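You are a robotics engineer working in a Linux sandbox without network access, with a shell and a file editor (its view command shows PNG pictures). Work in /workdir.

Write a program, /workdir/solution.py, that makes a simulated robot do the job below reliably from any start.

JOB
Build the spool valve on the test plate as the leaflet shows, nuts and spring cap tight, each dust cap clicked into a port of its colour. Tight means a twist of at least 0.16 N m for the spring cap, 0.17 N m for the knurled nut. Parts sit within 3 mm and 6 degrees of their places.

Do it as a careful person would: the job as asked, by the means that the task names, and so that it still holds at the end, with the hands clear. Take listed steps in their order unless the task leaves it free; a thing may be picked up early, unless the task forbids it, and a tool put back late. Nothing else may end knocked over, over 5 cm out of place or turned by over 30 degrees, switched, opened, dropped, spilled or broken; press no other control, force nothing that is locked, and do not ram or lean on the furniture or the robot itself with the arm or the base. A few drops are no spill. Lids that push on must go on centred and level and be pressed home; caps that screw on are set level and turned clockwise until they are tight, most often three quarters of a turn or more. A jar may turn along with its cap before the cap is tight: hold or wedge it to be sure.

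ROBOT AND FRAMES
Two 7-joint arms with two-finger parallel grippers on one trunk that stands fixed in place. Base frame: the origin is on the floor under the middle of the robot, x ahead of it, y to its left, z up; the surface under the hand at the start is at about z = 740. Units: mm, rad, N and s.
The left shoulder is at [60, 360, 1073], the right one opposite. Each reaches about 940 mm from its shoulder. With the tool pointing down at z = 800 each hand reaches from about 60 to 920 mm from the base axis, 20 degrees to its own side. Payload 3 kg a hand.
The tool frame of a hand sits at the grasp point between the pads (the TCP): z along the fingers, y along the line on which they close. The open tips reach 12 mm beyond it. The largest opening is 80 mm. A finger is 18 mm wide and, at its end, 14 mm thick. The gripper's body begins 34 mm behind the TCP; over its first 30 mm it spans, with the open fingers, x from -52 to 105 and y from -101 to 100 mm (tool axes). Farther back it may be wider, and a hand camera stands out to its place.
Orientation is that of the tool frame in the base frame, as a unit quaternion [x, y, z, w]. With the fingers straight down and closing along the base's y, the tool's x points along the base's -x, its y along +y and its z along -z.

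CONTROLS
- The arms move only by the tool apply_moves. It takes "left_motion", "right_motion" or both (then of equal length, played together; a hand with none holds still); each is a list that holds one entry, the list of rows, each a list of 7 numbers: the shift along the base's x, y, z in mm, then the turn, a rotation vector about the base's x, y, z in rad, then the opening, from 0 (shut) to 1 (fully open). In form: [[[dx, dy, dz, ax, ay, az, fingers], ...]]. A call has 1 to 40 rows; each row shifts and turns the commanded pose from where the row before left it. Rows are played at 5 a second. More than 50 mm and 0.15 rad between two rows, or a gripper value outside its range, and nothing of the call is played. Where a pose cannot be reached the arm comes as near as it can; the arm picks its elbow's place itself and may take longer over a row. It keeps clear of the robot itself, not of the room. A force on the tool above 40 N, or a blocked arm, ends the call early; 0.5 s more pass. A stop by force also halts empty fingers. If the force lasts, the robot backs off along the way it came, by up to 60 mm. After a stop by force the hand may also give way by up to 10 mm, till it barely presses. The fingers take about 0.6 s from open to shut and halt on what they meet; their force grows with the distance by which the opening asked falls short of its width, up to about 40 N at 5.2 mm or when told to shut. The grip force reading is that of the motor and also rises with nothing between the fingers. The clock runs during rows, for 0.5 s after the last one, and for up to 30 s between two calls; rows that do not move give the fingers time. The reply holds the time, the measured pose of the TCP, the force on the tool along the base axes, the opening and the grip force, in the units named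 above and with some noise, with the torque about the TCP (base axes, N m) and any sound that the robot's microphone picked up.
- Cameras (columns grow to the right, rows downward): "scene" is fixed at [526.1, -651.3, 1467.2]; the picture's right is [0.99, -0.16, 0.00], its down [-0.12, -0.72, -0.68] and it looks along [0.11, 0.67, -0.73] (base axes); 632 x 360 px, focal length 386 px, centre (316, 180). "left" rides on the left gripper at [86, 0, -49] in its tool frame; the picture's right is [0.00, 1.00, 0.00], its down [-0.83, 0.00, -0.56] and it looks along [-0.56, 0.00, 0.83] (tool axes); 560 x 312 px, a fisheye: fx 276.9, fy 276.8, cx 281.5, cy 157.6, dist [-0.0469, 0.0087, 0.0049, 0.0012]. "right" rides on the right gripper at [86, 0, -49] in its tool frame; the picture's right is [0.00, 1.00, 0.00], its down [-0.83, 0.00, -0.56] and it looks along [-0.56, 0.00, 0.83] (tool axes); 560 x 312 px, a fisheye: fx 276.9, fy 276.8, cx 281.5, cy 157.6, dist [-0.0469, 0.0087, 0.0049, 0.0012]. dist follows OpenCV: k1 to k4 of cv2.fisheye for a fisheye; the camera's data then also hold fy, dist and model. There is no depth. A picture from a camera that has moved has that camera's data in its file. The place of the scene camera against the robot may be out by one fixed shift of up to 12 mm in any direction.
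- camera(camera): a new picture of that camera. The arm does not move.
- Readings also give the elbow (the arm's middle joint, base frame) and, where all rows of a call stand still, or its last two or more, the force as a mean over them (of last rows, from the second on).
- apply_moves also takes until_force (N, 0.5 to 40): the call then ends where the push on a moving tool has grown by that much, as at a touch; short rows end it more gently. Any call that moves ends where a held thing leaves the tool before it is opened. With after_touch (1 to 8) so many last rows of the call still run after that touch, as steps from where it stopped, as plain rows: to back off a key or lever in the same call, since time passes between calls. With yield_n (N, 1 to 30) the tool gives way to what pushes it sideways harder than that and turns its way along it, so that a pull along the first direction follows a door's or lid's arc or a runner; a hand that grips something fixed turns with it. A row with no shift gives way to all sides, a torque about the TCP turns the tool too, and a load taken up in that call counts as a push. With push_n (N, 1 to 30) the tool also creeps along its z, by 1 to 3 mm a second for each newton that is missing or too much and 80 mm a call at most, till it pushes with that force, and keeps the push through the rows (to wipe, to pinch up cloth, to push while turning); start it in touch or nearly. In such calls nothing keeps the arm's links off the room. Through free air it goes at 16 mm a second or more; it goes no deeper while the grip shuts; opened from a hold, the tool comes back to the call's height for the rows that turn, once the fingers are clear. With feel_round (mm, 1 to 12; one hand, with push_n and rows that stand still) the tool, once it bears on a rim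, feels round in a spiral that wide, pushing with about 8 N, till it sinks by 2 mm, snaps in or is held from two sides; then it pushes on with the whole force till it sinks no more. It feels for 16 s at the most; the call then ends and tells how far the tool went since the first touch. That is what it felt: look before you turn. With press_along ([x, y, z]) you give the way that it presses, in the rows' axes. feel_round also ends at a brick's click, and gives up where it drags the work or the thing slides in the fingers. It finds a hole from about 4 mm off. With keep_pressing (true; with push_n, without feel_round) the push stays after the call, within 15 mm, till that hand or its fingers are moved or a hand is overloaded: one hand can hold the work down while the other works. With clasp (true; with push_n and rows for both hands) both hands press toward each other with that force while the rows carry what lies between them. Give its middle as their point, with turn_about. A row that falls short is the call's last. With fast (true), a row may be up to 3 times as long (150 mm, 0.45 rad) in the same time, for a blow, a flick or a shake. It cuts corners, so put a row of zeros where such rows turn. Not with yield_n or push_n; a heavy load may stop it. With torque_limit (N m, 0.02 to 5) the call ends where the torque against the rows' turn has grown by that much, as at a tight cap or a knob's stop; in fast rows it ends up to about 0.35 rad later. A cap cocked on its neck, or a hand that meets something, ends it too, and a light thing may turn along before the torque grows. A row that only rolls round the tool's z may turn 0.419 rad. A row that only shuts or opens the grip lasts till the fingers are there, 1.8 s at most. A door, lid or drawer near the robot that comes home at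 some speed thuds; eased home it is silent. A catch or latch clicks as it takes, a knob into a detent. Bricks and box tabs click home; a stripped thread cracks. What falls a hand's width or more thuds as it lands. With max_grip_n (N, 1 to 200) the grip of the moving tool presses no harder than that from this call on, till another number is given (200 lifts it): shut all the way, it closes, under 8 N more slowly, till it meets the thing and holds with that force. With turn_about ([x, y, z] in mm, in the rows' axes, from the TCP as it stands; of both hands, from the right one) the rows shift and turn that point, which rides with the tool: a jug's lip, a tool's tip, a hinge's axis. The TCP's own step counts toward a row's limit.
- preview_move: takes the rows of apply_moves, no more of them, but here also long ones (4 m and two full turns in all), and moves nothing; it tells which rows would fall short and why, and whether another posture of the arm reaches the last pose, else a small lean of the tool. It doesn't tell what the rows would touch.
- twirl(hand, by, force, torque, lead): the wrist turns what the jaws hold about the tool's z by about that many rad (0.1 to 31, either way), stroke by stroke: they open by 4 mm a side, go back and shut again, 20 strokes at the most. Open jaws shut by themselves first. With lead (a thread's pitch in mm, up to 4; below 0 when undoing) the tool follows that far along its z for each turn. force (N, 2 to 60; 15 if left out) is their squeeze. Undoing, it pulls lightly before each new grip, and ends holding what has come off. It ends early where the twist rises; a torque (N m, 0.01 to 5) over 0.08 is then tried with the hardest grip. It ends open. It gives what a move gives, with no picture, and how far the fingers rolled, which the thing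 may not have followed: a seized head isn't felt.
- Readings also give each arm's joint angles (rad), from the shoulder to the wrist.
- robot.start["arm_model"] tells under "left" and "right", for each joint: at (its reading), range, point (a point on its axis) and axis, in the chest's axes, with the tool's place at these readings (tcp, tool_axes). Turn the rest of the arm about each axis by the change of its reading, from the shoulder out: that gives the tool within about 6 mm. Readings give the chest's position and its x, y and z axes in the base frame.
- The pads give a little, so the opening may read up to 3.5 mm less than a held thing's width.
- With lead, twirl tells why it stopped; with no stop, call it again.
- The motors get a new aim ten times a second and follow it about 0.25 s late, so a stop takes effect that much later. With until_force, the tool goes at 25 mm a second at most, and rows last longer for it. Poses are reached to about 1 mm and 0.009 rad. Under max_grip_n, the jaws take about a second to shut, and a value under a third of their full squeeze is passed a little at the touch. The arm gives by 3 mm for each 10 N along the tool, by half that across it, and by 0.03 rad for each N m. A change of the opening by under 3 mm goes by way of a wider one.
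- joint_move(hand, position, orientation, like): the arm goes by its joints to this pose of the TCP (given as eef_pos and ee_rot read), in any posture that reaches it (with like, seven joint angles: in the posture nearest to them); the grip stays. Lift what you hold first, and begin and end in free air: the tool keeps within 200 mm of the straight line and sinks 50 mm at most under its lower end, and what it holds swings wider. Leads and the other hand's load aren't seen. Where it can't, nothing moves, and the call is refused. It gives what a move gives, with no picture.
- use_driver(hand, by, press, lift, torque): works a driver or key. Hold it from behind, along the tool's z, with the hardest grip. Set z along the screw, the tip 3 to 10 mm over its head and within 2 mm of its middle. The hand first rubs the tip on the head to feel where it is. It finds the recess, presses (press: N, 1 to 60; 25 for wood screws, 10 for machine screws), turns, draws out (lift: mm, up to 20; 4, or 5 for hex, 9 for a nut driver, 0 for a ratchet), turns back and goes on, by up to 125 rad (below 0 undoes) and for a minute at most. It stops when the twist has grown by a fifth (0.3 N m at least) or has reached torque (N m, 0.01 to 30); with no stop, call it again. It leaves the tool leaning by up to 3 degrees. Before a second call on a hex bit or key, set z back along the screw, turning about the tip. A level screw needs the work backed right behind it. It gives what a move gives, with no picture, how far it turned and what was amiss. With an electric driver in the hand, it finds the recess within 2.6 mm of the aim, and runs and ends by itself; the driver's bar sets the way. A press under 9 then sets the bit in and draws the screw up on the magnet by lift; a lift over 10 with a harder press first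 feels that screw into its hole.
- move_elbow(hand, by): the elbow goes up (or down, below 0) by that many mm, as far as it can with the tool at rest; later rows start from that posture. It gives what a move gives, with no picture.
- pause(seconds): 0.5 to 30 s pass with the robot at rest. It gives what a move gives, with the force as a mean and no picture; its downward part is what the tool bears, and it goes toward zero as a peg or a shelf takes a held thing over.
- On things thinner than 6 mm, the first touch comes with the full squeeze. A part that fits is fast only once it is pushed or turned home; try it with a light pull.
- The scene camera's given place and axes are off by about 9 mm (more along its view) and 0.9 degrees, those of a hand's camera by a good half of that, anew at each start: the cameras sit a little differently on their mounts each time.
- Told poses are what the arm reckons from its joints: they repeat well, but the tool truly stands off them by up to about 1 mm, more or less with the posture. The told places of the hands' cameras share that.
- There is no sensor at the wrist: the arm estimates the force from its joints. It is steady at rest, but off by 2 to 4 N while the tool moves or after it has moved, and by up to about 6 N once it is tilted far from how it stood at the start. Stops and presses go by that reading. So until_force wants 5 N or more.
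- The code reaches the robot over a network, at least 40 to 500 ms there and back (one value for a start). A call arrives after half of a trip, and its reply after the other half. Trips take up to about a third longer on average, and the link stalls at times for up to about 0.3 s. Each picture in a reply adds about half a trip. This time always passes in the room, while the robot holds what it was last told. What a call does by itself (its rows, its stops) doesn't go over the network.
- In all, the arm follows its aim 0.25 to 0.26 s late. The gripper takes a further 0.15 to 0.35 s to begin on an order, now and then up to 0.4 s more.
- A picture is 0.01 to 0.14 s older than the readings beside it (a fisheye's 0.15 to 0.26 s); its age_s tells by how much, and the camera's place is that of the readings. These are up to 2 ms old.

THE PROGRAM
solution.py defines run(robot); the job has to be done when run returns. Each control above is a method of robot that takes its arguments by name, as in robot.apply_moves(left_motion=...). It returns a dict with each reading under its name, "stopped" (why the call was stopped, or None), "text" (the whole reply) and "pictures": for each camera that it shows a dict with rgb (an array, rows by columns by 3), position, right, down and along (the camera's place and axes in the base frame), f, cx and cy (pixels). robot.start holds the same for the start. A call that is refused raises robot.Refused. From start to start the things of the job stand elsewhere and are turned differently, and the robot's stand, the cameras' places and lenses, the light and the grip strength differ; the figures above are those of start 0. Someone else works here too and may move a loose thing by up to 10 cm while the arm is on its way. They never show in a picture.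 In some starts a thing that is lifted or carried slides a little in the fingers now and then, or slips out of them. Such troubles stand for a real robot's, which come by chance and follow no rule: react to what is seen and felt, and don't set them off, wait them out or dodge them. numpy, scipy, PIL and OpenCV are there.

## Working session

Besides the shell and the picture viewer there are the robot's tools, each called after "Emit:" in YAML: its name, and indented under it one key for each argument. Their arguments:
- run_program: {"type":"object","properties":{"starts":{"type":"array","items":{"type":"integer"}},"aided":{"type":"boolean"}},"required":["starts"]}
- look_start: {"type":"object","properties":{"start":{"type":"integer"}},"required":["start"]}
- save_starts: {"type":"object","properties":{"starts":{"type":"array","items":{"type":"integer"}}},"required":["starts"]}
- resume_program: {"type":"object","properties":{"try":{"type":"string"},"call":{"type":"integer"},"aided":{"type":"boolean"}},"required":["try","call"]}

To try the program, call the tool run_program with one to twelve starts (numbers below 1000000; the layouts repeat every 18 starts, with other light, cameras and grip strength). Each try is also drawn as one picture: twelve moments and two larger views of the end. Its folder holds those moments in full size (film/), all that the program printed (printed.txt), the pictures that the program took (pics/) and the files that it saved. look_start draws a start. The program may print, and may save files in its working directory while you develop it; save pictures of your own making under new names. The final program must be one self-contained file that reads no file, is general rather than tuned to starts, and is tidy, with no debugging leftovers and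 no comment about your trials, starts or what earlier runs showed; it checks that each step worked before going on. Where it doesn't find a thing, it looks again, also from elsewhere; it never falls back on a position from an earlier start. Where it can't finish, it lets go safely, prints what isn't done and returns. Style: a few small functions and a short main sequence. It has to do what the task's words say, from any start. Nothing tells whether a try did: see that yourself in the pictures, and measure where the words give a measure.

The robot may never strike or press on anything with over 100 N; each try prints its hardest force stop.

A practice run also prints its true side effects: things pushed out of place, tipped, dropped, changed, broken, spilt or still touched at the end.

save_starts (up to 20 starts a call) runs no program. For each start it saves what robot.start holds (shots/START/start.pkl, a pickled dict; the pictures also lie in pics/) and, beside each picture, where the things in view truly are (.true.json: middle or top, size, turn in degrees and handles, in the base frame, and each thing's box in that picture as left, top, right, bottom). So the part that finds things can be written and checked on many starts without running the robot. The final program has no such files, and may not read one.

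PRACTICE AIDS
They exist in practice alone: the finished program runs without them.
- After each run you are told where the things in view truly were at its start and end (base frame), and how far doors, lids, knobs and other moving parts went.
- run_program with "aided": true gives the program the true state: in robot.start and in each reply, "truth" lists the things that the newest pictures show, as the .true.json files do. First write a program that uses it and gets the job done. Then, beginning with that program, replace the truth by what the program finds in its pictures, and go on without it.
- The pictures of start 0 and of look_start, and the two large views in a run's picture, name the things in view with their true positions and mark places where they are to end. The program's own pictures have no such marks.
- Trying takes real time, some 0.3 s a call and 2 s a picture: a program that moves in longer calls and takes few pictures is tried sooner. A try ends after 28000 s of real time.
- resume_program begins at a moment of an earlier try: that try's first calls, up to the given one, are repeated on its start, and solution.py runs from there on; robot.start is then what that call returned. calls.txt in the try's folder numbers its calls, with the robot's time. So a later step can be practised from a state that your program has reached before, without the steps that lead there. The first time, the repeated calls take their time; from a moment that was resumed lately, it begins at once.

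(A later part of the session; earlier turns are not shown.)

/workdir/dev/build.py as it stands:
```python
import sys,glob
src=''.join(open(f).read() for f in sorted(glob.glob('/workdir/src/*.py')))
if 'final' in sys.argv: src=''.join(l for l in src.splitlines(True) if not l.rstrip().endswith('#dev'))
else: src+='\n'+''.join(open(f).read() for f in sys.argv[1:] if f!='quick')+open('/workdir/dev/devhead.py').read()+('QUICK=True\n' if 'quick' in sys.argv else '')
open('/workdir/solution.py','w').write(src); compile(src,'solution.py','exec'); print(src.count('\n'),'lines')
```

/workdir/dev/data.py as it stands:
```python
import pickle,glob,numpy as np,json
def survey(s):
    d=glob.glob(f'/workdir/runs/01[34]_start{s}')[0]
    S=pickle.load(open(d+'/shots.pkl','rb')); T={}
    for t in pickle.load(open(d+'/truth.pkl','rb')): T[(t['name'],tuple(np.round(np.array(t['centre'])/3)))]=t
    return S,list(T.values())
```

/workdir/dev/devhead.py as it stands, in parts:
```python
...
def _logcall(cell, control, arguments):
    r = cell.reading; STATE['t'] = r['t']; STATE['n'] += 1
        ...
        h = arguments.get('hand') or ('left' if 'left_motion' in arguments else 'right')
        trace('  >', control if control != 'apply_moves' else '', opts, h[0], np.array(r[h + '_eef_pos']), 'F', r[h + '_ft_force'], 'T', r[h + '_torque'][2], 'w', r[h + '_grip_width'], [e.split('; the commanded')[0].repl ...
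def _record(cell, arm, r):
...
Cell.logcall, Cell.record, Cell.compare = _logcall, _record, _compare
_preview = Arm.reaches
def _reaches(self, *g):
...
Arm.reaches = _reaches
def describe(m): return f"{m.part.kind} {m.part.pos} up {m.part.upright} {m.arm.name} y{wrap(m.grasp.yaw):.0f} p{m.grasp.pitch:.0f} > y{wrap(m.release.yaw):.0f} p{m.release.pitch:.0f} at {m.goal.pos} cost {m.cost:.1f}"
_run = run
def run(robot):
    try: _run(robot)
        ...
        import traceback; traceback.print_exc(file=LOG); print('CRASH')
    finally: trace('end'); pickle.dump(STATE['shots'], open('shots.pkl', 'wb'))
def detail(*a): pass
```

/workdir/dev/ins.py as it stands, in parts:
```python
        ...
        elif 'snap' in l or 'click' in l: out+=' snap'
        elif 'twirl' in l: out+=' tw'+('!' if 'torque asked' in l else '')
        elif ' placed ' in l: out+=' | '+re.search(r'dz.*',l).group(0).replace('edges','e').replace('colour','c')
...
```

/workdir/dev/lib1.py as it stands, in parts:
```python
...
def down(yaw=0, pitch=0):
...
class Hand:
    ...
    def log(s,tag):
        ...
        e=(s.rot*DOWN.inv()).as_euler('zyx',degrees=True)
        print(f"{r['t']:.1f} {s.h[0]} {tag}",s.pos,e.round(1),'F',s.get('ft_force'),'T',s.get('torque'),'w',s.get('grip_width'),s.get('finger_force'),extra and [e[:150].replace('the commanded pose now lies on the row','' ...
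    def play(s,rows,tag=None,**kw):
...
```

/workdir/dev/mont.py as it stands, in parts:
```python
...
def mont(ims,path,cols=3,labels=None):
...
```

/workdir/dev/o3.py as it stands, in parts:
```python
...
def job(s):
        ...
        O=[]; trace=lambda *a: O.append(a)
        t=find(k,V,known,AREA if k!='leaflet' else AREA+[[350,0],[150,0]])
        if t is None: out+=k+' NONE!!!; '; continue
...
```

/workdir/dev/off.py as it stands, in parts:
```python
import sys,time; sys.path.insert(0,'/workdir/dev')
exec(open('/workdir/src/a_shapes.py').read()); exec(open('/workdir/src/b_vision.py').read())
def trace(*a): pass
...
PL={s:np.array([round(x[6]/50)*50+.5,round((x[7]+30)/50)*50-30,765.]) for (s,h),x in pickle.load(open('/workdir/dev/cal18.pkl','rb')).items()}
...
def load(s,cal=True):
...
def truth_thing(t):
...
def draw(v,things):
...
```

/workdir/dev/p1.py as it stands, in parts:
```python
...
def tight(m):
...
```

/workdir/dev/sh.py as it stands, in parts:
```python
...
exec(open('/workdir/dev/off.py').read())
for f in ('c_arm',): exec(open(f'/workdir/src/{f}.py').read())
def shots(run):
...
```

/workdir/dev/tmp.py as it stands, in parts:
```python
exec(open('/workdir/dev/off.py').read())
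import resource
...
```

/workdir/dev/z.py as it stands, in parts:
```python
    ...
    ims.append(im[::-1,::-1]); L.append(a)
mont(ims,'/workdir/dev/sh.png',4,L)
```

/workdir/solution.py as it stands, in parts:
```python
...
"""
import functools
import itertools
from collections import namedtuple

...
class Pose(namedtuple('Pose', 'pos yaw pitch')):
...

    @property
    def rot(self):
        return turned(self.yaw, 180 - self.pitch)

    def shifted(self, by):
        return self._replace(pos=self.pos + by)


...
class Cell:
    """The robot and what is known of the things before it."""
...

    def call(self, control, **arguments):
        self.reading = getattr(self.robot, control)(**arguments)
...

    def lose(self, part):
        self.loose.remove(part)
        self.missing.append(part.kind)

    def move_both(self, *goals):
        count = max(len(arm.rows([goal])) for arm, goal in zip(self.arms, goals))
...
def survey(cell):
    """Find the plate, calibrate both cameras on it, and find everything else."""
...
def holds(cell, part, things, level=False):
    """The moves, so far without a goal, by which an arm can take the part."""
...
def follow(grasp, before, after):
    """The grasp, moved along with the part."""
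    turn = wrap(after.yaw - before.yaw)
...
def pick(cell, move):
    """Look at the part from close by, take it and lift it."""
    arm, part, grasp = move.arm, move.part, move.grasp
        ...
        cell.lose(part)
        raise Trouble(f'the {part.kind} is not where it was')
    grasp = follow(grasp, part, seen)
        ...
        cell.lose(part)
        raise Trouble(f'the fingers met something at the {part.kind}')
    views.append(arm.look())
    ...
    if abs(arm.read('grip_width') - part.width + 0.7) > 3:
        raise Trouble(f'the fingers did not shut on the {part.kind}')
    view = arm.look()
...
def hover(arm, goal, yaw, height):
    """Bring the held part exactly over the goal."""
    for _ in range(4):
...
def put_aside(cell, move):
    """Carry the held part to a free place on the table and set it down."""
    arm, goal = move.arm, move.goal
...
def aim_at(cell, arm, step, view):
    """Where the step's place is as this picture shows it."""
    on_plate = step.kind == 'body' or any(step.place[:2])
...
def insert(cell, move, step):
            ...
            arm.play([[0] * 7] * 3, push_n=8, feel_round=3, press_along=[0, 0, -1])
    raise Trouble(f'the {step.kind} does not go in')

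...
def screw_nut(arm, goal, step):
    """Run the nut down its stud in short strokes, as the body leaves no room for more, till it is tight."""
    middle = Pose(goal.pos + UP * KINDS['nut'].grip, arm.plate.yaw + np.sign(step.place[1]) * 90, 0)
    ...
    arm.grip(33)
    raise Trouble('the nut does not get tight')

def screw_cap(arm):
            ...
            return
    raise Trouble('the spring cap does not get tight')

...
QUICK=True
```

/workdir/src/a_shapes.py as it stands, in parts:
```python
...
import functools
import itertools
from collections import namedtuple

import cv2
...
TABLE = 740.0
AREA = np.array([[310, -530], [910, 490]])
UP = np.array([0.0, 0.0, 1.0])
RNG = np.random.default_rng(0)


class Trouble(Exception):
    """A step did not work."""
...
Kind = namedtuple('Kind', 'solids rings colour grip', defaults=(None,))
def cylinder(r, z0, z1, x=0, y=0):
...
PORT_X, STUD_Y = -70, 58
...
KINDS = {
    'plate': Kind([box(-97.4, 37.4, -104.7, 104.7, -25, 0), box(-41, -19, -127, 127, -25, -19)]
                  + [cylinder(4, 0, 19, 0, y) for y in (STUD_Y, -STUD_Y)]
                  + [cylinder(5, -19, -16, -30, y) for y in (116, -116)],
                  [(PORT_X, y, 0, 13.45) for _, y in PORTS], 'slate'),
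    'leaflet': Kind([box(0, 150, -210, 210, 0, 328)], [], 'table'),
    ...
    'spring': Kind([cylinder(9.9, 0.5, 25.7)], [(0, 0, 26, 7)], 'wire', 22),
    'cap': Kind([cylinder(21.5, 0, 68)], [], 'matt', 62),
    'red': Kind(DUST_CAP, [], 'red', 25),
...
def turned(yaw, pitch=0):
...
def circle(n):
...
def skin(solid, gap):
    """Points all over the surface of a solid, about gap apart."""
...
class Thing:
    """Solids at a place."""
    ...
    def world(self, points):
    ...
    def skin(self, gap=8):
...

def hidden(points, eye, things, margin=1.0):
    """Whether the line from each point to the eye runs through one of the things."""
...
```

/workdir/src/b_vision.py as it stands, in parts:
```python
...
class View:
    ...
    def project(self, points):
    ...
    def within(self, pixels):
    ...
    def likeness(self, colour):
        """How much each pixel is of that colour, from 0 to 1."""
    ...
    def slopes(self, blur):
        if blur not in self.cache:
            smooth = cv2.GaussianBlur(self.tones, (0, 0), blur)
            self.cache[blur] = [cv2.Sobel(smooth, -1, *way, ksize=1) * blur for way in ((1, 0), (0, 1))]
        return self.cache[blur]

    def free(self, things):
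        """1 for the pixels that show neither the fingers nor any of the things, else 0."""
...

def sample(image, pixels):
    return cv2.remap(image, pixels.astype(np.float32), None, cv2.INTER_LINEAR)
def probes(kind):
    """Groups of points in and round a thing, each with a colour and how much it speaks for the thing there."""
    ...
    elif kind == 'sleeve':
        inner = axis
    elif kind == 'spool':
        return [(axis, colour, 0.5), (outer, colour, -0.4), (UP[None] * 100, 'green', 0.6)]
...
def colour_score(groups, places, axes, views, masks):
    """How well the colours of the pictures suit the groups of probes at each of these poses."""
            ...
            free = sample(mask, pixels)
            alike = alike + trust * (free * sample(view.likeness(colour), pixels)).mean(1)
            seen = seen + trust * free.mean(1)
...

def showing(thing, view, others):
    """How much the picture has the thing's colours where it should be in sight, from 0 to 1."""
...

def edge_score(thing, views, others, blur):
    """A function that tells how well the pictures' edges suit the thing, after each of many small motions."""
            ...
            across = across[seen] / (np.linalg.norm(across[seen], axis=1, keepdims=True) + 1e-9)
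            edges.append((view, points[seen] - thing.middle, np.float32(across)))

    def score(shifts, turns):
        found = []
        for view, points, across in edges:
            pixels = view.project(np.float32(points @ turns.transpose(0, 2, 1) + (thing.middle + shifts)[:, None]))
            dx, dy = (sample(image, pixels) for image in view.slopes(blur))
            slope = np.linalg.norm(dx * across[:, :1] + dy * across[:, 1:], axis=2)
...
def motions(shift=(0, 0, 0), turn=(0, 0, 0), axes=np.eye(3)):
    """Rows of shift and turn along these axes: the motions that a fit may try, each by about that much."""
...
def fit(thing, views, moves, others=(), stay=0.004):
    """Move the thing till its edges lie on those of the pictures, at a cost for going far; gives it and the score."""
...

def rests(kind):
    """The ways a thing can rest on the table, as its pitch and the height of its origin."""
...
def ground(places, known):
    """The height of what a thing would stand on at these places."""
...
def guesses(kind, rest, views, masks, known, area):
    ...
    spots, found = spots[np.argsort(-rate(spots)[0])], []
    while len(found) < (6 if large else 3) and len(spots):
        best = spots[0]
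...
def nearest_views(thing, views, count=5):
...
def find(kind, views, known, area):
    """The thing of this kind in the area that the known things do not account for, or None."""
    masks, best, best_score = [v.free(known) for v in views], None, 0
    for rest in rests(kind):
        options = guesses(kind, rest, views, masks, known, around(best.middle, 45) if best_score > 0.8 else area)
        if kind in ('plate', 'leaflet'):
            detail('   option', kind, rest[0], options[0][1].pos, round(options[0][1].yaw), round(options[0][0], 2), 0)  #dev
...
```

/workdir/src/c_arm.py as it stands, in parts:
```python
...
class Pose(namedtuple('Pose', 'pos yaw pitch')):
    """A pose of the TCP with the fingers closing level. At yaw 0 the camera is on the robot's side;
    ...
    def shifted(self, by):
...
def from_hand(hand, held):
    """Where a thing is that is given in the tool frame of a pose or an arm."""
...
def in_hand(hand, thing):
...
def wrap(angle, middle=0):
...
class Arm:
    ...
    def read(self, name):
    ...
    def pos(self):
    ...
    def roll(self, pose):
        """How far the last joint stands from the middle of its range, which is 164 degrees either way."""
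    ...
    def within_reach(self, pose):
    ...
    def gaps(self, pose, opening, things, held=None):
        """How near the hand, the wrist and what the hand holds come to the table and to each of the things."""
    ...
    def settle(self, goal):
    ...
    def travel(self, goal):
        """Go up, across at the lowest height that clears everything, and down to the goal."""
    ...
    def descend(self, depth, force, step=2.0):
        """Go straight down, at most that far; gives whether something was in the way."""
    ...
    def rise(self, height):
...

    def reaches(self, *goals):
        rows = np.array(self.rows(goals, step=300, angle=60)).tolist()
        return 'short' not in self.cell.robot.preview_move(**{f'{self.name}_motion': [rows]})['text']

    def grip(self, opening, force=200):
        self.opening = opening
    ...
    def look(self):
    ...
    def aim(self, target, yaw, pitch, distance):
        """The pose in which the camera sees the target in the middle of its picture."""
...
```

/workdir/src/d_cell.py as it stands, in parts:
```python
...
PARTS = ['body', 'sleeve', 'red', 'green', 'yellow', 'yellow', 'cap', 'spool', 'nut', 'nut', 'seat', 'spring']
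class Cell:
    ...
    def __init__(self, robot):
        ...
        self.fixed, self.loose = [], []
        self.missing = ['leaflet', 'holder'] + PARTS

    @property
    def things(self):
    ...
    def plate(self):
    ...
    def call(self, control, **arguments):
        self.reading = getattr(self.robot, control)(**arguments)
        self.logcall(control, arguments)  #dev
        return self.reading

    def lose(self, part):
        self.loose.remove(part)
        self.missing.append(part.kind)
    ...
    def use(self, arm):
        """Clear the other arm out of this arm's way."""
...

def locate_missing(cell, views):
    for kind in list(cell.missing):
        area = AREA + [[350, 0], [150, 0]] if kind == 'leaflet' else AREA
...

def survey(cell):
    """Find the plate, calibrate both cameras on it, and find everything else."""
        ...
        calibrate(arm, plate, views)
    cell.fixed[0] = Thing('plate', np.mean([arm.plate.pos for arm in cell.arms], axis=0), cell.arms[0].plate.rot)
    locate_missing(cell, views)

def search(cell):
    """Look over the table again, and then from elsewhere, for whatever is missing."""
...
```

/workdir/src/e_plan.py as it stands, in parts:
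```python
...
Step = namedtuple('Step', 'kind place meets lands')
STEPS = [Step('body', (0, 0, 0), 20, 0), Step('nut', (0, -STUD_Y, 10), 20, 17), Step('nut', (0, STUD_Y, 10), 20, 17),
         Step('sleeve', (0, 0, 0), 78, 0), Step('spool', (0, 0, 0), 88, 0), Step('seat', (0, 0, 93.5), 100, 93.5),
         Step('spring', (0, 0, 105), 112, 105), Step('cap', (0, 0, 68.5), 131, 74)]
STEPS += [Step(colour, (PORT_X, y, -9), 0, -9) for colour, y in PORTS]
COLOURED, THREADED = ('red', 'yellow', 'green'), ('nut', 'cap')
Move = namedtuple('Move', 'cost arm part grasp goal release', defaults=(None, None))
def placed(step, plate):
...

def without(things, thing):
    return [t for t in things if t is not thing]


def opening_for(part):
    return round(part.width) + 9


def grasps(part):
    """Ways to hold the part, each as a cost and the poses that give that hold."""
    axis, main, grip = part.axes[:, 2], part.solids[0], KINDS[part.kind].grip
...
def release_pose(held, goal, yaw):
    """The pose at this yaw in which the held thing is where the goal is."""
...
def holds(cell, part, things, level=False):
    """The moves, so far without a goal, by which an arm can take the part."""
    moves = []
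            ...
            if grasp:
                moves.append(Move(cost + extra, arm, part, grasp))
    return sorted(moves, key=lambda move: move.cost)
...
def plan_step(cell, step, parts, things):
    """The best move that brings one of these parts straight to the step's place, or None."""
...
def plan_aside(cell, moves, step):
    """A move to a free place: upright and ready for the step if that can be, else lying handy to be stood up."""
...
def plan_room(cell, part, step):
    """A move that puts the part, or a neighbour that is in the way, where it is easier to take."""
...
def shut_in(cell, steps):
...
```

```bash
cd /workdir && cp -r src dev/src_017 && python3 - <<'EOF'
import re
def sub(f, a, b, n=1):
    p=f'/workdir/src/{f}.py'; s=open(p).read(); assert s.count(a)>=1, (f,a); assert n!=1 or s.count(a)==1,(f,a); open(p,'w').write(s.replace(a,b))
sub('a_shapes',"import itertools\n","import itertools\nimport re\n")
sub('a_shapes',"RNG = np.random.default_rng(0)\n","RNG = np.random.default_rng(0)\ncv2.setNumThreads(1)\n")
sub('a_shapes',"Kind([cylinder(21.5, 0, 68)], [], 'matt', 62)","Kind([cylinder(21.5, 0, 68)], [(0, 0, 0, 18)], 'matt', 62)")
sub('b_vision','''        if blur not in self.cache:
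            smooth = cv2.GaussianBlur(self.tones, (0, 0), blur)
            self.cache[blur] = [cv2.Sobel(smooth, -1, *way, ksize=1) * blur for way in ((1, 0), (0, 1))]
        return self.cache[blur]
''','''        smooth = cv2.GaussianBlur(self.tones, (0, 0), blur)
        return [cv2.Sobel(smooth, -1, *way, ksize=1, scale=blur) for way in ((1, 0), (0, 1))]
''')
sub('b_vision',"edges.append((view, points[seen] - thing.middle, np.float32(across)))","edges.append((view, view.slopes(blur), points[seen] - thing.middle, np.float32(across)))")
sub('b_vision',"for view, points, across in edges:","for view, slopes, points, across in edges:")
sub('b_vision',"for image in view.slopes(blur))","for image in slopes)")
sub('b_vision',"    def score(shifts, turns):","    def score(shifts, turns=np.eye(3)[None]):")
sub('b_vision',"        inner = axis\n","        inner = axis * 1.15\n")
sub('b_vision','''    masks, best, best_score = [v.free(known) for v in views], None, 0
''','''    masks, best, best_score = [v.free(known) for v in views], None, 0
    for view in views:
        view.cache.clear()
''')
sub('c_arm','''    def reaches(self, *goals):
        rows = np.array(self.rows(goals, step=300, angle=60)).tolist()
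        return 'short' not in self.cell.robot.preview_move(**{f'{self.name}_motion': [rows]})['text']

''','''    def holding(self):
        """Whether the fingers stand as far apart as the held thing is wide."""
        return abs(self.read('grip_width') - self.held.width + 0.7) < 3

''')
sub('d_cell','''        self.reading = getattr(self.robot, control)(**arguments)
''','''        try:
            self.reading = getattr(self.robot, control)(**arguments)
        except self.robot.Refused as refusal:
            raise Trouble(f'{control} was refused: {refusal}') from refusal
        self.clicks += bool(re.search('heard:.*(snap|click)', self.reading['text']))
''')
sub('d_cell','''        self.missing = ['leaflet', 'holder'] + PARTS
''','''        self.missing = ['leaflet', 'holder'] + PARTS
        self.clicks, self.failures = 0, 0
''')
s=open('/workdir/src/d_cell.py').read()
i=s.index('def locate_missing'); j=s.index('def survey')
s=s[:i]+'''def views_of(cell, point):
    """Pictures of a place from close by and from several sides."""
    arm, views = min(cell.arms, key=lambda arm: np.linalg.norm(arm.shoulder - point)), []
    outward = np.degrees(np.arctan2(*(point - arm.shoulder)[1::-1]))
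    cell.use(arm)
    for turn in (60, -40, -140):
        poses = [arm.within_reach(arm.aim(point, outward + turn * arm.side, 0, far)) for far in (160, 200, 250, 300)]
        poses = [pose for pose in poses if arm.gaps(pose, 80, cell.things).min() > 25]
        if poses:
            arm.travel(poses[0])
            views.append(arm.look())
    return views


def examine(cell, part):
    """Tell from close by how a loose part rests."""
    views, others, options = views_of(cell, part.middle), without(cell.things, part), []
    spot = np.r_[part.middle[:2], ground(part.middle[None], others)]
    for pitch, lift in rests(part.kind):
        for yaw in part.yaw + np.arange(0, 360, 30 if pitch == 90 else 360):
            rot = turned(yaw, pitch)
            guess = Thing(part.kind, spot + UP * lift - rot.apply(UP * part.height / 2) * [1, 1, 0], rot)
            thing, edges = fit(guess, views, motions([2.5, 2.5, 0], [0, 0, 8 * turns_matter(guess)]), others, 0.001)
            options.append((edges + 0.3 * showing(thing, views, others), thing))
            trace('   examined', pitch, round(thing.yaw), thing.middle, edges, options[-1][0])  #dev
    cell.loose[cell.loose.index(part)] = max(options, key=lambda pair: pair[0])[1]


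def locate_missing(cell, views, closely):
    """Find what is missing in these pictures; a part that does not stand upright always gets a close look."""
    found = []
    for kind in list(cell.missing):
        area = AREA + [[350, 0], [150, 0]] if kind == 'leaflet' else AREA
        thing = find(kind, views, cell.things, area)
        if thing:
            cell.missing.remove(kind)
            (cell.loose if kind in PARTS else cell.fixed).append(thing)
            found.append(thing)
            cell.compare('found', thing)  #dev
    for thing in found:
        if thing.kind in PARTS and (closely or not thing.upright):
            examine(cell, thing)


'''+s[j:]
s=s.replace("cell.arms[0].plate.rot)\n    locate_missing(cell, views)","cell.arms[0].plate.rot)\n    locate_missing(cell, views, closely=False)").replace("            locate_missing(cell, views)\n","            locate_missing(cell, views, closely=True)\n")
open('/workdir/src/d_cell.py','w').write(s)
sub('e_plan','''def without(things, thing):
    return [t for t in things if t is not thing]


''','')
sub('a_shapes','''def hidden(points''','''def without(things, thing):
    return [t for t in things if t is not thing]


def turns_matter(thing):
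    """Whether the thing looks different when it is turned about the vertical."""
    return not thing.solids[0].round or abs(thing.axes[2, 2]) < 0.9


def hidden(points''')
s=open('/workdir/src/b_vision.py').read()
i=s.index('def showing'); j=s.index('def edge_score')
s=s[:i]+'''def showing(thing, views, others):
    """How much the pictures have the thing's colours where it should be in sight, from 0 to 1."""
    alike, total = 0, 0.01
    for view, (points, colour, weight) in itertools.product(views, probes(thing.kind)):
        points = thing.world(points)
        points = points[view.within(view.project(points)) & ~hidden(points, view.eye, [view.fingers, *others])]
        if weight > 0 and len(points):
            alike += weight * sample(view.likeness(colour), view.project(points)[None]).mean()
            total += weight
    return alike / total


'''+s[j:]
s=s.replace('''def rests(kind):''','''def sighting(thing, views, others, shift):
    """The thing as the pictures show it, within about that shift of where it is expected, or None."""
    seen, edges = fit(thing, views, motions(shift, [0, 0, 2 * turns_matter(thing)]), others)
    trace('   sighting', thing.kind, seen.pos - thing.pos, 'edges', edges, 'colour', showing(seen, views, others))  #dev
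    return seen if edges + showing(seen, views, others) > 0.65 else None


def rests(kind):''')
open('/workdir/src/b_vision.py','w').write(s)
sub('e_plan',"Step('sleeve', (0, 0, 0), 78, 0)","Step('sleeve', (0, 0, 0), 78, 2)")
sub('e_plan',"(PORT_X, y, -9), 0, -9)","(PORT_X, y, -9), 0, -8)")
sub('e_plan',"moves.append(Move(cost + extra, arm, part, grasp))","moves.append(Move(cost + extra + RNG.uniform(0, cell.failures), arm, part, grasp))")
sub('e_plan','''    """The moves, so far without a goal, by which an arm can take the part."""''','''    """The moves, so far without a goal, by which an arm can take the part; after failures, other ones get a turn."""''')
EOF
cat > src/f_handle.py <<'EOF'


# ---------------------------------------------------------------- taking and setting down

def follow(grasp, before, after):
    """The grasp, moved along with the part."""
    turn = wrap(after.yaw - before.yaw)
    return Pose(after.middle + turned(turn).apply(grasp.pos - before.middle), grasp.yaw + turn, grasp.pitch)


def pick(cell, move):
    """Look at the part from close by, take it and lift it."""
    arm, part, others = move.arm, move.part, without(cell.things, move.part)
    cell.use(arm)
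    arm.grip(opening_for(part))
    arm.travel(move.grasp.shifted(UP * 80))
    views = [arm.look()]
    expected = Thing(part.kind, part.pos + UP * (arm.plate.pos[2] - 25 - TABLE), part.rot)
    seen = sighting(expected, views, others, [2, 2, 0])
    if not seen:
        cell.lose(part)
        raise Trouble(f'the {part.kind} is not where it was')
    cell.compare('above', seen)  #dev
    over = follow(move.grasp, part, seen).shifted(UP * 40)
    arm.move(over)
    arm.settle(over)
    if arm.descend(40, 7, step=4):
        cell.lose(part)
        arm.rise(80)
        raise Trouble(f'the fingers met something at the {part.kind}')
    views.append(arm.look())
    seen, _ = fit(seen, views, motions([0.7, 0.7, 0.5], [0, 0, 2 * turns_matter(seen)]), others)
    cell.compare('close', seen)  #dev
    arm.settle(follow(move.grasp, part, seen))
    arm.grip(0)
    cell.loose.remove(part)
    arm.held = in_hand(arm, seen)
    trace('shut', arm.held.pos, arm.read('grip_width'), arm.read('finger_force'))  #dev
    if not arm.holding():
        raise Trouble(f'the fingers did not shut on the {part.kind}')
    arm.rise(30)


def check_hold(arm, view):
    """See that the part is still in the fingers, and how far it has slid down or aside in them."""
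    part, axes = from_hand(arm, arm.held), arm.rot.as_matrix()
    if not arm.holding():
        raise Trouble(f'the {part.kind} has slipped')
    shifts = np.array([axes[:, 1] * y - UP * drop for y in np.linspace(-1.5, 1.5, 7) for drop in np.linspace(0, 12, 25)])
    slide = shifts[np.argmax(edge_score(part, [view], [], 1)(shifts) + 0.015 * shifts[:, 2])] * UP
    part = Thing(part.kind, part.pos + slide * (slide[2] < -1.2), part.rot)
    part, edges = fit(part, [view], motions([0, 0.5, 0], [0, 0, 0.3 * (part.kind == 'body')], axes))
    arm.held = in_hand(arm, part)
    arm.cell.compare('hold', part, 'slide', slide[2], 'held', arm.held.pos, 'edges', edges, 'colour', showing(part, [view], []))  #dev


def hover(arm, goal, yaw, height):
    """Bring the held part exactly over the goal."""
    for _ in range(4):
        now = from_hand(arm, arm.held)
        miss = goal.pos + UP * height - now.pos
        turn = 0 if goal.solids[0].round else wrap(2 * (goal.yaw - now.yaw)) / 2
        if np.linalg.norm(miss * [1, 1, 0.3]) < 0.4 and abs(turn) < 0.2:
            break
        pose = release_pose(arm.held, goal, arm.pose.yaw + turn if turn else yaw)
        arm.move(pose.shifted(UP * height), step=20)


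def let_go(arm):
    arm.grip(opening_for(arm.held))
    arm.cell.call('pause', seconds=0.5)
    arm.held = None


def put_aside(cell, move):
    """Carry the held part to a free place on the table and set it down."""
    arm, goal = move.arm, move.goal
    arm.travel(move.release.shifted(UP * 70))
    check_hold(arm, arm.look())
    hover(arm, goal, move.release.yaw, 8)
    arm.descend(14, 6, step=1.2)
    part = from_hand(arm, arm.held)
    let_go(arm)
    cell.loose.append(Thing(part.kind, [*part.pos[:2], goal.pos[2]], goal.rot))
    arm.rise(60)


def aim_at(cell, arm, step, view):
    """Where the step's place is as this picture shows it."""
    on_plate = step.kind == 'body' or any(step.place[:2])
    mark = arm.plate if on_plate else placed(STEPS[0], arm.plate)
    others = [t for t in cell.things if t.kind != mark.kind] + [from_hand(arm, arm.held)]
    seen, edges = fit(mark, [view], motions([0.8, 0.8, 0], [0, 0, 0.3 * on_plate]), others)
    trace('mark', mark.kind, seen.pos - mark.pos, seen.yaw - mark.yaw, edges)  #dev
    return placed(step, seen)


def lower_into(arm, step, goal):
    """Lower the held part till it rests in its place; where it bears too early, feel for the way in."""
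    def too_high():
        return from_hand(arm, arm.held).pos[2] - goal.pos[2] - (step.lands - step.place[2])

    play, enclosed = min(3, (step.meets - step.lands) / 2), False
    for force in (8, 8, 15, 15):
        arm.descend(too_high() + 4, force)
        trace('foot', too_high())  #dev
        if not arm.holding():
            raise Trouble(f'the {step.kind} has slipped')
        if too_high() < play + 4 * enclosed:
            return
        enclosed = bool(arm.play([[0] * 7] * 3, push_n=8, feel_round=3, press_along=[0, 0, -1]))
    raise Trouble(f'the {step.kind} does not go in')


def insert(cell, move, step):
    """Carry the held part to its place on the plate and put it in; gives that place."""
    arm, clear = move.arm, step.meets - step.place[2] + 6
    arm.travel(move.release.shifted(UP * max(clear + 14, cell.plate.pos[2] + 110 - move.release.pos[2])))
    view = arm.look()
    check_hold(arm, view)
    goal = aim_at(cell, arm, step, view)
    hover(arm, goal, move.release.yaw, clear)
    lower_into(arm, step, goal)
    return goal


# ---------------------------------------------------------------- making fast

def screw_nut(arm, step, goal):
    """Run the nut down its stud in short strokes, as the body leaves no room for more, till it is tight."""
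    middle = Pose(goal.pos + UP * KINDS['nut'].grip, arm.plate.yaw + np.sign(step.place[1]) * 90, 0)
    first, last = np.clip([23, -23], -172 - arm.roll(middle), 172 - arm.roll(middle))
    half, loose = np.radians(first - last) / 2, opening_for(goal) / 80
    stroke = [[0] * 7] + [[0] * 5 + [-half, 0]] * 2 + [[0] * 6 + [loose]] + [[0] * 5 + [half, loose]] * 2
    twist = min(0.33, 0.0095 * float(arm.read('finger_force')))
    arm.play([[0] * 5 + [np.radians(wrap(middle.yaw + last - arm.pose.yaw)) / 6, 0]] * 6)
    let_go(arm)
    if QUICK: return  #dev
    for turns in (7, 1, 1, 1):
        arm.grip(opening_for(goal), force=20)
        for _ in range(int(np.ceil(turns * np.pi / half / 6))):
            arm.settle(middle._replace(yaw=middle.yaw + first))
            arm.play(stroke * 6)
        arm.play([[0] * 5 + [-0.03, loose]] * 3)
        arm.grip(0)
        stopped = arm.play([[0] * 5 + [-0.03, 0]] * int(half / 0.015 - 3), torque_limit=twist)
        arm.grip(opening_for(goal))
        if stopped and 'torque' in stopped:
            return
    raise Trouble('the nut does not get tight')


def screw_cap(arm):
    for _ in range(4):
        text = arm.cell.call('twirl', hand=arm.name, by=12, force=15, lead=1.5, torque=0.3)['text']
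        arm.opening, arm.held = float(arm.read('grip_width')), None
        if 'torque asked' in text:
            return
    raise Trouble('the spring cap does not get tight')


def press_home(arm, clicks):
    """Push the dust cap down till there has been one more click than that."""
    for force in (20, 30):
        arm.descend(6, force, step=1)
        if arm.cell.clicks > clicks:
            return let_go(arm)
    raise Trouble(f'the {arm.held.kind} dust cap does not click in')


def in_place(cell, step, views):
    """Whether the pictures show the step's part at its place."""
    goal = placed(step, views[0].arm.plate)
    seen = sighting(goal, views, cell.things, [0, 0, 2])
    if QUICK and step.kind == 'nut': return True  #dev
    return seen and abs(seen.pos[2] - goal.pos[2]) < 3.5
EOF
cat > src/g_job.py <<'EOF'


# ---------------------------------------------------------------- the job

def empty_hands(cell, step):
    """Set down what a hand still holds; what it has lost is missing."""
    for arm in cell.arms:
        if arm.held and not arm.holding():
            cell.missing.append(arm.held.kind)
            let_go(arm)
        elif arm.held:
            move = plan_aside(cell, [Move(0, arm, from_hand(arm, arm.held), arm.pose)], step)
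            if not move:
                raise Trouble(f'there is no room for the {arm.held.kind}')
            put_aside(cell, move)


def make_room(cell, steps):
    """Move the parts that could not go straight to their places, while the plate is still low."""
    for _ in range(10):
        awkward = shut_in(cell, steps)
        if not awkward:
            return
        move = plan_room(cell, *awkward)
        trace('ASIDE', describe(move))  #dev
        pick(cell, move)
        put_aside(cell, move)


def assemble(cell, step):
    """Put one part in, make it fast and see that it sits in its place."""
    move = plan_step(cell, step, cell.loose, cell.things)
    if not move:
        raise Trouble(f'no {step.kind} can be brought to its place')
    trace('STEP', describe(move))  #dev
    arm, clicks = move.arm, cell.clicks
    pick(cell, move)
    goal = insert(cell, move, step)
    if step.kind == 'nut':
        screw_nut(arm, step, goal)
    elif step.kind == 'cap':
        screw_cap(arm)
    elif step.kind in COLOURED:
        press_home(arm, clicks)
    else:
        let_go(arm)
    cell.fixed.append(placed(step, cell.plate))
    arm.rise(70)
    cell.compare('placed', placed(step, arm.plate))  #dev


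def persist(cell, steps):
    """Do the first of these steps; after a mishap, take stock and try again."""
    for cell.failures in range(6):
        try:
            empty_hands(cell, steps[0])
            search(cell)
            if cell.failures or steps == STEPS:
                make_room(cell, steps)
            return assemble(cell, steps[0])
        except Trouble as trouble:
            print(f'{trouble}; trying again')
            trace('TROUBLE', trouble)  #dev
            for arm in cell.arms: arm.look()  #dev
    raise Trouble(f'the {steps[0].kind} could not be put in')
EOF
```

```text
(no output)
```

```bash
cd /workdir && cat > src/g_job.py <<'EOF'


# ---------------------------------------------------------------- the job

def empty_hands(cell, step):
    """Set down on the table what a hand still holds."""
    for arm in cell.arms:
        if arm.held and not arm.holding():
            let_go(arm)
        elif arm.held:
            move = plan_aside(cell, [Move(0, arm, from_hand(arm, arm.held), arm.pose)], step)
            if not move:
                raise Trouble(f'there is no room for the {arm.held.kind}')
            put_aside(cell, move)


def make_room(cell, steps):
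    """Move the parts that could not go straight to their places when their turn comes."""
    for _ in range(10):
        awkward = shut_in(cell, steps)
        if not awkward:
            return
        move = plan_room(cell, *awkward)
        trace('ASIDE', describe(move))  #dev
        pick(cell, move)
        put_aside(cell, move)


def assemble(cell, step):
    """Put one part in, make it fast and see that it sits in its place."""
    move = step.kind not in cell.missing and plan_step(cell, step, cell.loose, cell.things)
    if not move:
        raise Trouble(f'the {step.kind} is not to be had')
    trace('STEP', describe(move))  #dev
    arm, clicks = move.arm, cell.clicks
    pick(cell, move)
    goal = insert(cell, move, step)
    if step.kind == 'nut':
        screw_nut(arm, step, goal)
    elif step.kind == 'cap':
        screw_cap(arm)
    elif step.kind in COLOURED:
        press_home(arm, clicks)
    else:
        let_go(arm)
    arm.rise(70)
    confirm(cell, arm, step)


def persist(cell, steps):
    """Do the first of these steps; after a mishap, take stock and try again."""
    for failures in range(6):
        cell.failures = failures
        try:
            empty_hands(cell, steps[0])
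            search(cell)
            if failures or steps == STEPS:
                make_room(cell, steps)
            return assemble(cell, steps[0])
        except Trouble as trouble:
            print(f'Mishap: {trouble}.')
            trace('TROUBLE', trouble)  #dev
            for arm in cell.arms: arm.look()  #dev
    raise Trouble(f'the {steps[0].kind} could not be put in')


def run(robot):
    cell, steps = Cell(robot), list(STEPS)
    try:
        survey(cell)
        while steps:
            persist(cell, steps)
            steps.pop(0)
        print('The valve is built.')
    except Trouble as trouble:
        print(f'Stopped, as {trouble}. Not done: {", ".join(step.kind for step in steps)}.')
        with contextlib.suppress(Trouble):
            empty_hands(cell, steps[0])
    with contextlib.suppress(Trouble):
        cell.use(None)
EOF
python3 - <<'EOF'
def sub(f, a, b, n=1):
    p=f'/workdir/src/{f}.py'; s=open(p).read(); assert s.count(a)>=1, (f,a); assert n!=1 or s.count(a)==1,(f,a); open(p,'w').write(s.replace(a,b))
sub('a_shapes',"import functools\n","import contextlib\nimport functools\n")
sub('a_shapes',"import namedtuple","import Counter, namedtuple")
sub('d_cell',"        self.missing = ['leaflet', 'holder'] + PARTS\n","")
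sub('d_cell','''    def call(self''','''    @property
    def missing(self):
        known = Counter(thing.kind for thing in self.things + [arm.held for arm in self.arms] if thing)
        return list((Counter(['leaflet', 'holder'] + PARTS) - known).elements())

    def call(self''')
sub('d_cell','''    def lose(self, part):
        self.loose.remove(part)
        self.missing.append(part.kind)

''','')
sub('d_cell',"for kind in list(cell.missing):","for kind in cell.missing:")
sub('d_cell',"            cell.missing.remove(kind)\n","")
sub('f_handle',"cell.lose(part)","cell.loose.remove(part)",0)
s=open('/workdir/src/f_handle.py').read()
s=s[:s.index('def in_place')]+'''def in_place(cell, step, views):
    """Whether the pictures show the step's part at its place."""
    goal = placed(step, views[0].arm.plate)
    seen = sighting(goal, views, without(cell.things, cell.fixed[-1]), [0, 0, 2])
    if QUICK and step.kind == 'nut': return True  #dev
    return seen and abs(seen.pos[2] - goal.pos[2]) < 3.5


def confirm(cell, arm, step):
    """Count the part as built in, if it is seen at its place from where the hand is or else from all round."""
    part = placed(step, cell.plate)
    cell.fixed.append(part)
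    if not in_place(cell, step, [arm.look()]) and not in_place(cell, step, views_of(cell, part.middle)):
        cell.fixed.remove(part)
        raise Trouble(f'the {step.kind} does not sit in its place')
    cell.compare('placed', part)  #dev
'''
open('/workdir/src/f_handle.py','w').write(s)
s=open('/workdir/dev/devhead.py').read()
s=s[:s.index('_preview = ')]+s[s.index('def describe'):]
s=s.replace("trace('end');","import resource; trace('end', resource.getrusage(0).ru_maxrss // 1024, 'MB');")
open('/workdir/dev/devhead.py','w').write(s)
EOF
cat > dev/ins.py <<'EOF'
import sys,re,glob
# compact summary of runs; -v lists every step
for d in sorted(glob.glob(f'/workdir/runs/{sys.argv[1]}'),key=lambda d:int(d.split('start')[-1])):
    L=open(d+'/log.txt').read().split('\n'); out=''; steps=[]; forces=[]
    for l in L:
        if l.count(' ')<2: continue
        t=l.split('s/')[0]; l=l.split(' ',2)[2].strip()
        if l.startswith(('STEP','ASIDE')): w=l.split(); steps.append([t+' '+('aside ' if w[0]=='ASIDE' else '')+w[1][:6]+' '+re.search(r'(left|right).*?p-?\d+ > y-?\d+',l).group(0).replace('left','L').replace('right','R')+':',w[0]=='ASIDE'])
        elif not steps: steps.append(['survey',False])
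        def add(s,odd=False): steps[-1][0]+=' '+s; steps[-1][1]|=odd
        if l.startswith('foot'): add('f'+l.split()[1])
        elif l.startswith('shut'): forces.append(float(l.split()[-1]))
        elif l.startswith('sighting'):
            e,c=map(float,re.search(r'edges (\S+) colour (\S+)',l).groups()); dv=[float(x) for x in re.search(r'\[(.*)\]',l).group(1).split()]
            add(f'(e{e:.2f} c{c:.2f} d{dv[0]:.0f},{dv[1]:.0f},{dv[2]:.1f})',e+c<.78 or abs(dv[2])>2.8 or max(map(abs,dv))>4)
        elif ' hold ' in l:
            s=float(re.search(r'slide (\S+)',l).group(1)); c=float(l.split()[-1])
            if s<-1.2: add(f'slide{s}',True)
        elif ' found ' in l and len(steps)>1: add('found '+l.split()[2],True)
        elif 'feel_round' in l: add('FEEL'+('+' if 'stopped' in l else '-'),True)
        elif 'TROUBLE' in l: add(l[:110],True)
        elif 'twirl' in l: add('tw'+re.search(r'rolled: ([-\d.]+)',l).group(1)[:4]+('!' if 'torque asked' in l else ''))
        elif 'torque_limit' in l: add('T'+('!'+re.search(r'row (\d+)',l).group(1) if 'stopped' in l else '-'),'stopped' not in l)
        if 'heard' in l: h=re.search(r"heard: ([^']*)",l).group(1); add(h,h!='snap')
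        if 'passed its limit' in l or 'blocked' in l: add('HARD',True)
    print('==',d.split('/')[-1],f'grip {min(forces or [0]):.0f}-{max(forces or [0]):.0f}',sum('] placed ' in l for l in L),'placed',L[-2][:60] if len(L)>1 else '')
    for s,odd in steps:
        if odd or '-v' in sys.argv: print('  ',s)
EOF
python3 dev/build.py && python3 -m pyflakes solution.py 2>&1 | head; cd dev && sed -i 's/t=find(k,V,known/t=find(k,V,known/' o3.py && cd .. && OMP_NUM_THREADS=1 timeout 550 python3 dev/o3.py
```

```text
1279 lines
python3.13: No module named pyflakes
0: leaf36 1.02+0.00 3; spri 0.60+0.42/(90)0.54+0.31 0; 25s
1: leaf36 1.07+0.00 2; spri 0.58+0.43/(90)0.45+0.29 2; 22s
2: leaf36 1.08+0.00 3; spri 0.50+0.38/(90)0.48+0.30 1; 24s
3: leaf36 1.00+0.00 6!!!; spri 0.50+0.42/(90)0.42+0.30 2; 27s
4: leaf36 1.00+0.00 3; spri 0.67+0.39/(90)0.51+0.28 2; 24s
5: leaf36 1.08+0.00 4; spri 0.60+0.42/(90)0.54+0.36 1; 24s
6: leaf36 1.00+0.00 5; slee 0.81+0.24/(0)0.81+0.24 45!!!; spri 0.70+0.42/(90)0.55+0.29 1; 23s
7: leaf36 1.08+0.00 3; spri 0.62+0.43/(90)0.49+0.30 1; 24s
8: leaf36 1.06+0.00 3; spri 0.65+0.42/(90)0.48+0.39 2; 23s
9: leaf36 1.15+0.00 1; spri 0.63+0.43/(90)0.50+0.29 1; 22s
10: leaf36 1.01+0.00 4; spri 0.67+0.37/(90)0.60+0.27 2; 20s
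11: leaf36 1.14+0.00 4; nut 0.59+0.55/(180)0.61+0.44 1; spri 0.67+0.39/(90)0.49+0.27 2; 21s
12: leaf36 1.05+0.00 4; spri 0.54+0.41/(90)0.48+0.30 0; 21s
13: leaf36 1.04+0.00 4; yell90 0.76+0.62/(0)0.77+0.57 1; spri 0.60+0.38/(90)0.47+0.32 4; 23s
14: leaf36 1.10+0.00 1; spri 0.60+0.37/(90)0.53+0.28 0; 19s
15: leaf36 0.93+0.00 4; spri 0.59+0.45/(90)0.47+0.30 1; 22s
16: leaf36 1.06+0.00 2; spri 0.69+0.39/(90)0.58+0.30 1; 19s
17: leaf36 1.12+0.00 3; spri 0.67+0.38/(90)0.57+0.28 2; 20s
```

```bash
cd /workdir && cat > dev/o6.py <<'EOF'
exec(open('/workdir/dev/off.py').read())
s=int(sys.argv[1]); kind=sys.argv[2]
V,T=load(s); TT=[truth_thing(t) for t in T]
ORDER=['leaflet','holder','body','sleeve','red','green','yellow','cap','spool','nut','seat','spring']
known=[Thing('plate',PL[s])]+[t for t in TT if ORDER.index(t.kind)<ORDER.index(kind)]
print([(t.kind,t.pos[:2]) for t in TT])
def trace(*a): print(*a)
for i in range(3): t=find(kind,V,known,AREA); print('->',t.pos)
tr=[q for q in TT if q.kind==kind][0]; masks=[v.free(known) for v in V]
for g in probes(kind): print(g[1:],colour_score([g],tr.pos[None],tr.axes[None],V,masks))
print(fit(tr,nearest_views(tr,V),motions([2,2,0]),known,0)[1])
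mont([draw(v,[t,tr]) for v in nearest_views(tr,V,6)],'/workdir/dev/sh.png',3)
EOF
OMP_NUM_THREADS=1 python3 dev/o6.py 6 sleeve
```

```text
[('body', array([737., 297.])), ('sleeve', array([652., 115.])), ('spool', array([651., 337.])), ('seat', array([584., 172.])), ('spring', array([495., -23.])), ('cap', array([ 772., -150.])), ('nut', array([ 836., -207.])), ('nut', array([ 498., -324.])), ('red', array([ 825., -133.])), ('yellow', array([834., -13.])), ('yellow', array([ 744., -243.])), ('green', array([ 613., -146.])), ('holder', array([ 611., -305.])), ('leaflet', array([870.56,  39.63]))]
   option sleeve 0 [634.58  72.51 765.  ] 109 0.79 0.24
   option sleeve 0 [635.96  71.92 740.  ] 141 0.67 0.27
   option sleeve 90 [653.7  124.33 759.8 ] -106 0.64 0.37
   option sleeve 90 [628.89  -9.03 778.8 ] 82 0.63 0.36
   option sleeve 90 [639.67 161.23 753.8 ] -77 0.58 0.23
-> [634.58  72.51 765.  ]
   option sleeve 0 [632.    63.36 765.  ] 112 0.71 0.23
   option sleeve 0 [650.61 114.35 740.  ] -47 0.56 0.61
   option sleeve 0 [612.68  14.86 765.  ] 157 0.54 0.25
   option sleeve 90 [607.66  54.95 778.8 ] 43 0.61 0.33
   option sleeve 90 [677.6  115.05 778.8 ] -123 0.6 0.33
   option sleeve 90 [663.11  40.74 753.8 ] 98 0.55 0.37
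-> [650.61 114.35 740.  ]
   option sleeve 0 [635.54  72.48 765.  ] 28 0.78 0.24
   option sleeve 0 [650.51 114.56 740.  ] 39 0.57 0.61
   option sleeve 90 [607.51  43.87 778.8 ] 42 0.6 0.31
   option sleeve 90 [687.61 105.17 778.8 ] -135 0.6 0.32
   option sleeve 90 [639.63 161.24 753.8 ] -77 0.59 0.23
-> [650.51 114.56 740.  ]
('bronze', 1) [0.6]
('bronze', -0.7) [-0.21]
0.61410797
```

View /workdir/dev/sh.png

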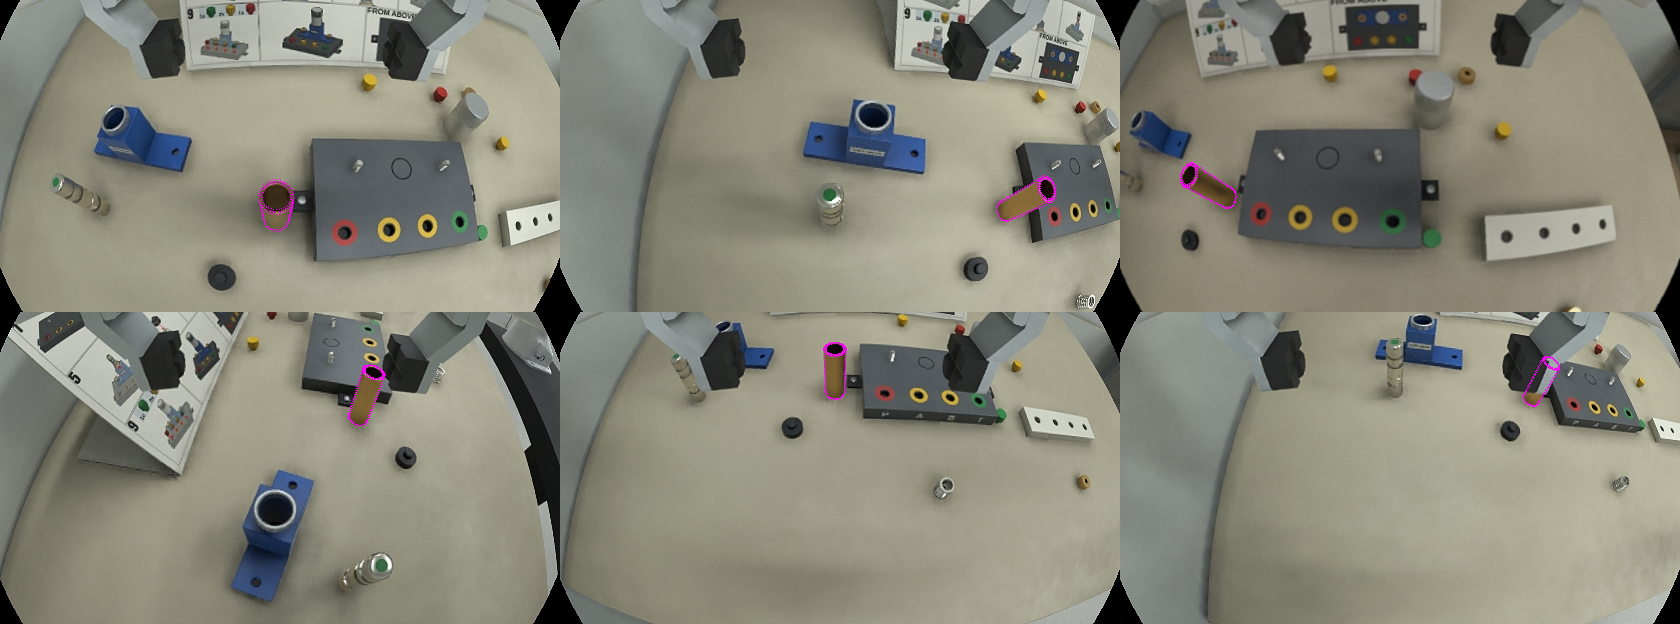

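```bash
cd /workdir && python3 - <<'EOF'
def sub(f, a, b, n=1):
    p=f'/workdir/src/{f}.py'; s=open(p).read(); assert s.count(a)>=1, (f,a); assert n!=1 or s.count(a)==1,(f,a); open(p,'w').write(s.replace(a,b))
sub('b_vision',"        inner = axis * 1.15\n","        inner = np.vstack([axis, circle(3) * 12.5 + UP * 82])\n")
s=open('/workdir/src/b_vision.py').read()
i=s.index('    def free(self'); j=s.index('def sample')
s=s[:i]+'''    def clear_of(self, things):
        """Which pixels show none of the things."""
        mask = np.zeros(self.tones.shape[:2], np.uint8)
        for thing in things:
            for s in thing.solids:
                cuts = int(s.half[1] // 30) + 1
                slab = skin(s._replace(half=s.half / [1, cuts, 1] + 1.5), max(6, s.half.max() / 6))
                for y in (2 * np.arange(cuts) + 1 - cuts) * s.half[1] / cuts:
                    pixels = self.project(np.maximum(thing.world(slab + [0, y, 0]), [-np.inf, -np.inf, TABLE]))
                    cv2.fillConvexPoly(mask, cv2.convexHull(np.round(pixels).astype(np.int32)), 1)
        return cv2.dilate(mask, np.ones((5, 5))) == 0

    def free(self, known):
        """How much each pixel tells about things not yet known: little where it shows a known one."""
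        return np.float32((self.lens & self.clear_of([self.fingers])) * np.maximum(self.clear_of(known), 0.15))


'''+s[j:]
s=s.replace("trust * (free * sample(view.likeness(colour), pixels)).mean(1)","trust * (free ** 3 * sample(view.likeness(colour), pixels)).mean(1)")
s=s.replace("while len(found) < (6 if large else 3) and","while len(found) < (6 if large else 4) and")
open('/workdir/src/b_vision.py','w').write(s)
EOF
cat > dev/o3.py <<'EOF'
exec(open('/workdir/dev/off.py').read())
import collections
ORDER=['leaflet','holder','body','sleeve','red','green','yellow','yellow','cap','spool','nut','nut','seat','spring']
def job(a):
    global trace,RNG
    s,seed=a; RNG=np.random.default_rng(seed)
    V,T=load(s); TT=[truth_thing(t) for t in T]; known=[Thing('plate',PL[s])]; R=[]
    for k in ORDER:
        O=[]; trace=lambda *a: O.append(a)
        t=find(k,V,known,AREA if k!='leaflet' else AREA+[[350,0],[150,0]])
        if t is None: print(a,k,'NONE',flush=True); continue
        tr=min([q for q in TT if q.kind==k],key=lambda q:np.linalg.norm(q.pos-t.pos)); err=np.linalg.norm((tr.middle-t.middle)[:2])
        O.sort(key=lambda o:-o[5]-o[6]); far=lambda o:min(np.linalg.norm((o[3]-q.pos)[:2]) for q in TT if q.kind==k)>(60 if o[2]==90 else 20)
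        alt=[o[5]+o[6] for o in O if far(o)]; rest=[o[5]+o[6] for o in O if not far(o) and o[2]!=O[0][2]]
        if err>(8 if k=='leaflet' else 4.5) or (not t.upright and k!='leaflet'): print(a,k,O[0][2],O[0][5:],f'err {err:.0f}',flush=True)
        R.append((k,O[0][5],O[0][6],O[0][5]+O[0][6]-max(alt+[0]),O[0][5]+O[0][6]-max(rest+[0]),err))
        known.append(t)
    return R
from multiprocessing import Pool
A=collections.defaultdict(list)
with Pool(2) as P:
    for R in P.imap(job,[(s,seed) for seed in range(int(sys.argv[1]),int(sys.argv[2])) for s in range(18)]):
        for r in R: A[r[0]].append(r[1:])
for k,a in A.items(): a=np.array(a); print(f'{k:8} min colour, edges, margin place, margin rest',a.min(0)[:4],'max err',a[:,4].max().round(1))
EOF
time OMP_NUM_THREADS=1 timeout 570 python3 dev/o3.py 0 2
```

```text
(13, 1) yellow 90 (np.float64(0.76), np.float32(0.62)) err 1
leaflet  min colour, edges, margin place, margin rest [0.93 0.   0.93 0.93] max err 6.2
holder   min colour, edges, margin place, margin rest [0.94 0.44 0.38 1.4 ] max err 1.3
body     min colour, edges, margin place, margin rest [0.58 0.54 0.42 0.39] max err 1.6
sleeve   min colour, edges, margin place, margin rest [0.44 0.53 0.31 0.42] max err 1.7
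red      min colour, edges, margin place, margin rest [0.69 0.55 1.24 0.19] max err 1.3
green    min colour, edges, margin place, margin rest [0.69 0.66 1.37 0.19] max err 1.4
yellow   min colour, edges, margin place, margin rest [0.45 0.62 1.13 0.  ] max err 1.3
cap      min colour, edges, margin place, margin rest [0.66 0.32 0.4  0.48] max err 1.7
spool    min colour, edges, margin place, margin rest [0.78 0.38 0.66 0.67] max err 2.1
nut      min colour, edges, margin place, margin rest [0.55 0.55 1.14 0.1 ] max err 1.7
seat     min colour, edges, margin place, margin rest [0.68 0.57 1.29 0.15] max err 2.7
spring   min colour, edges, margin place, margin rest [0.49 0.37 0.87 0.1 ] max err 3.6
real	8m16.828s
user	15m22.198s
sys	0m38.187s
```

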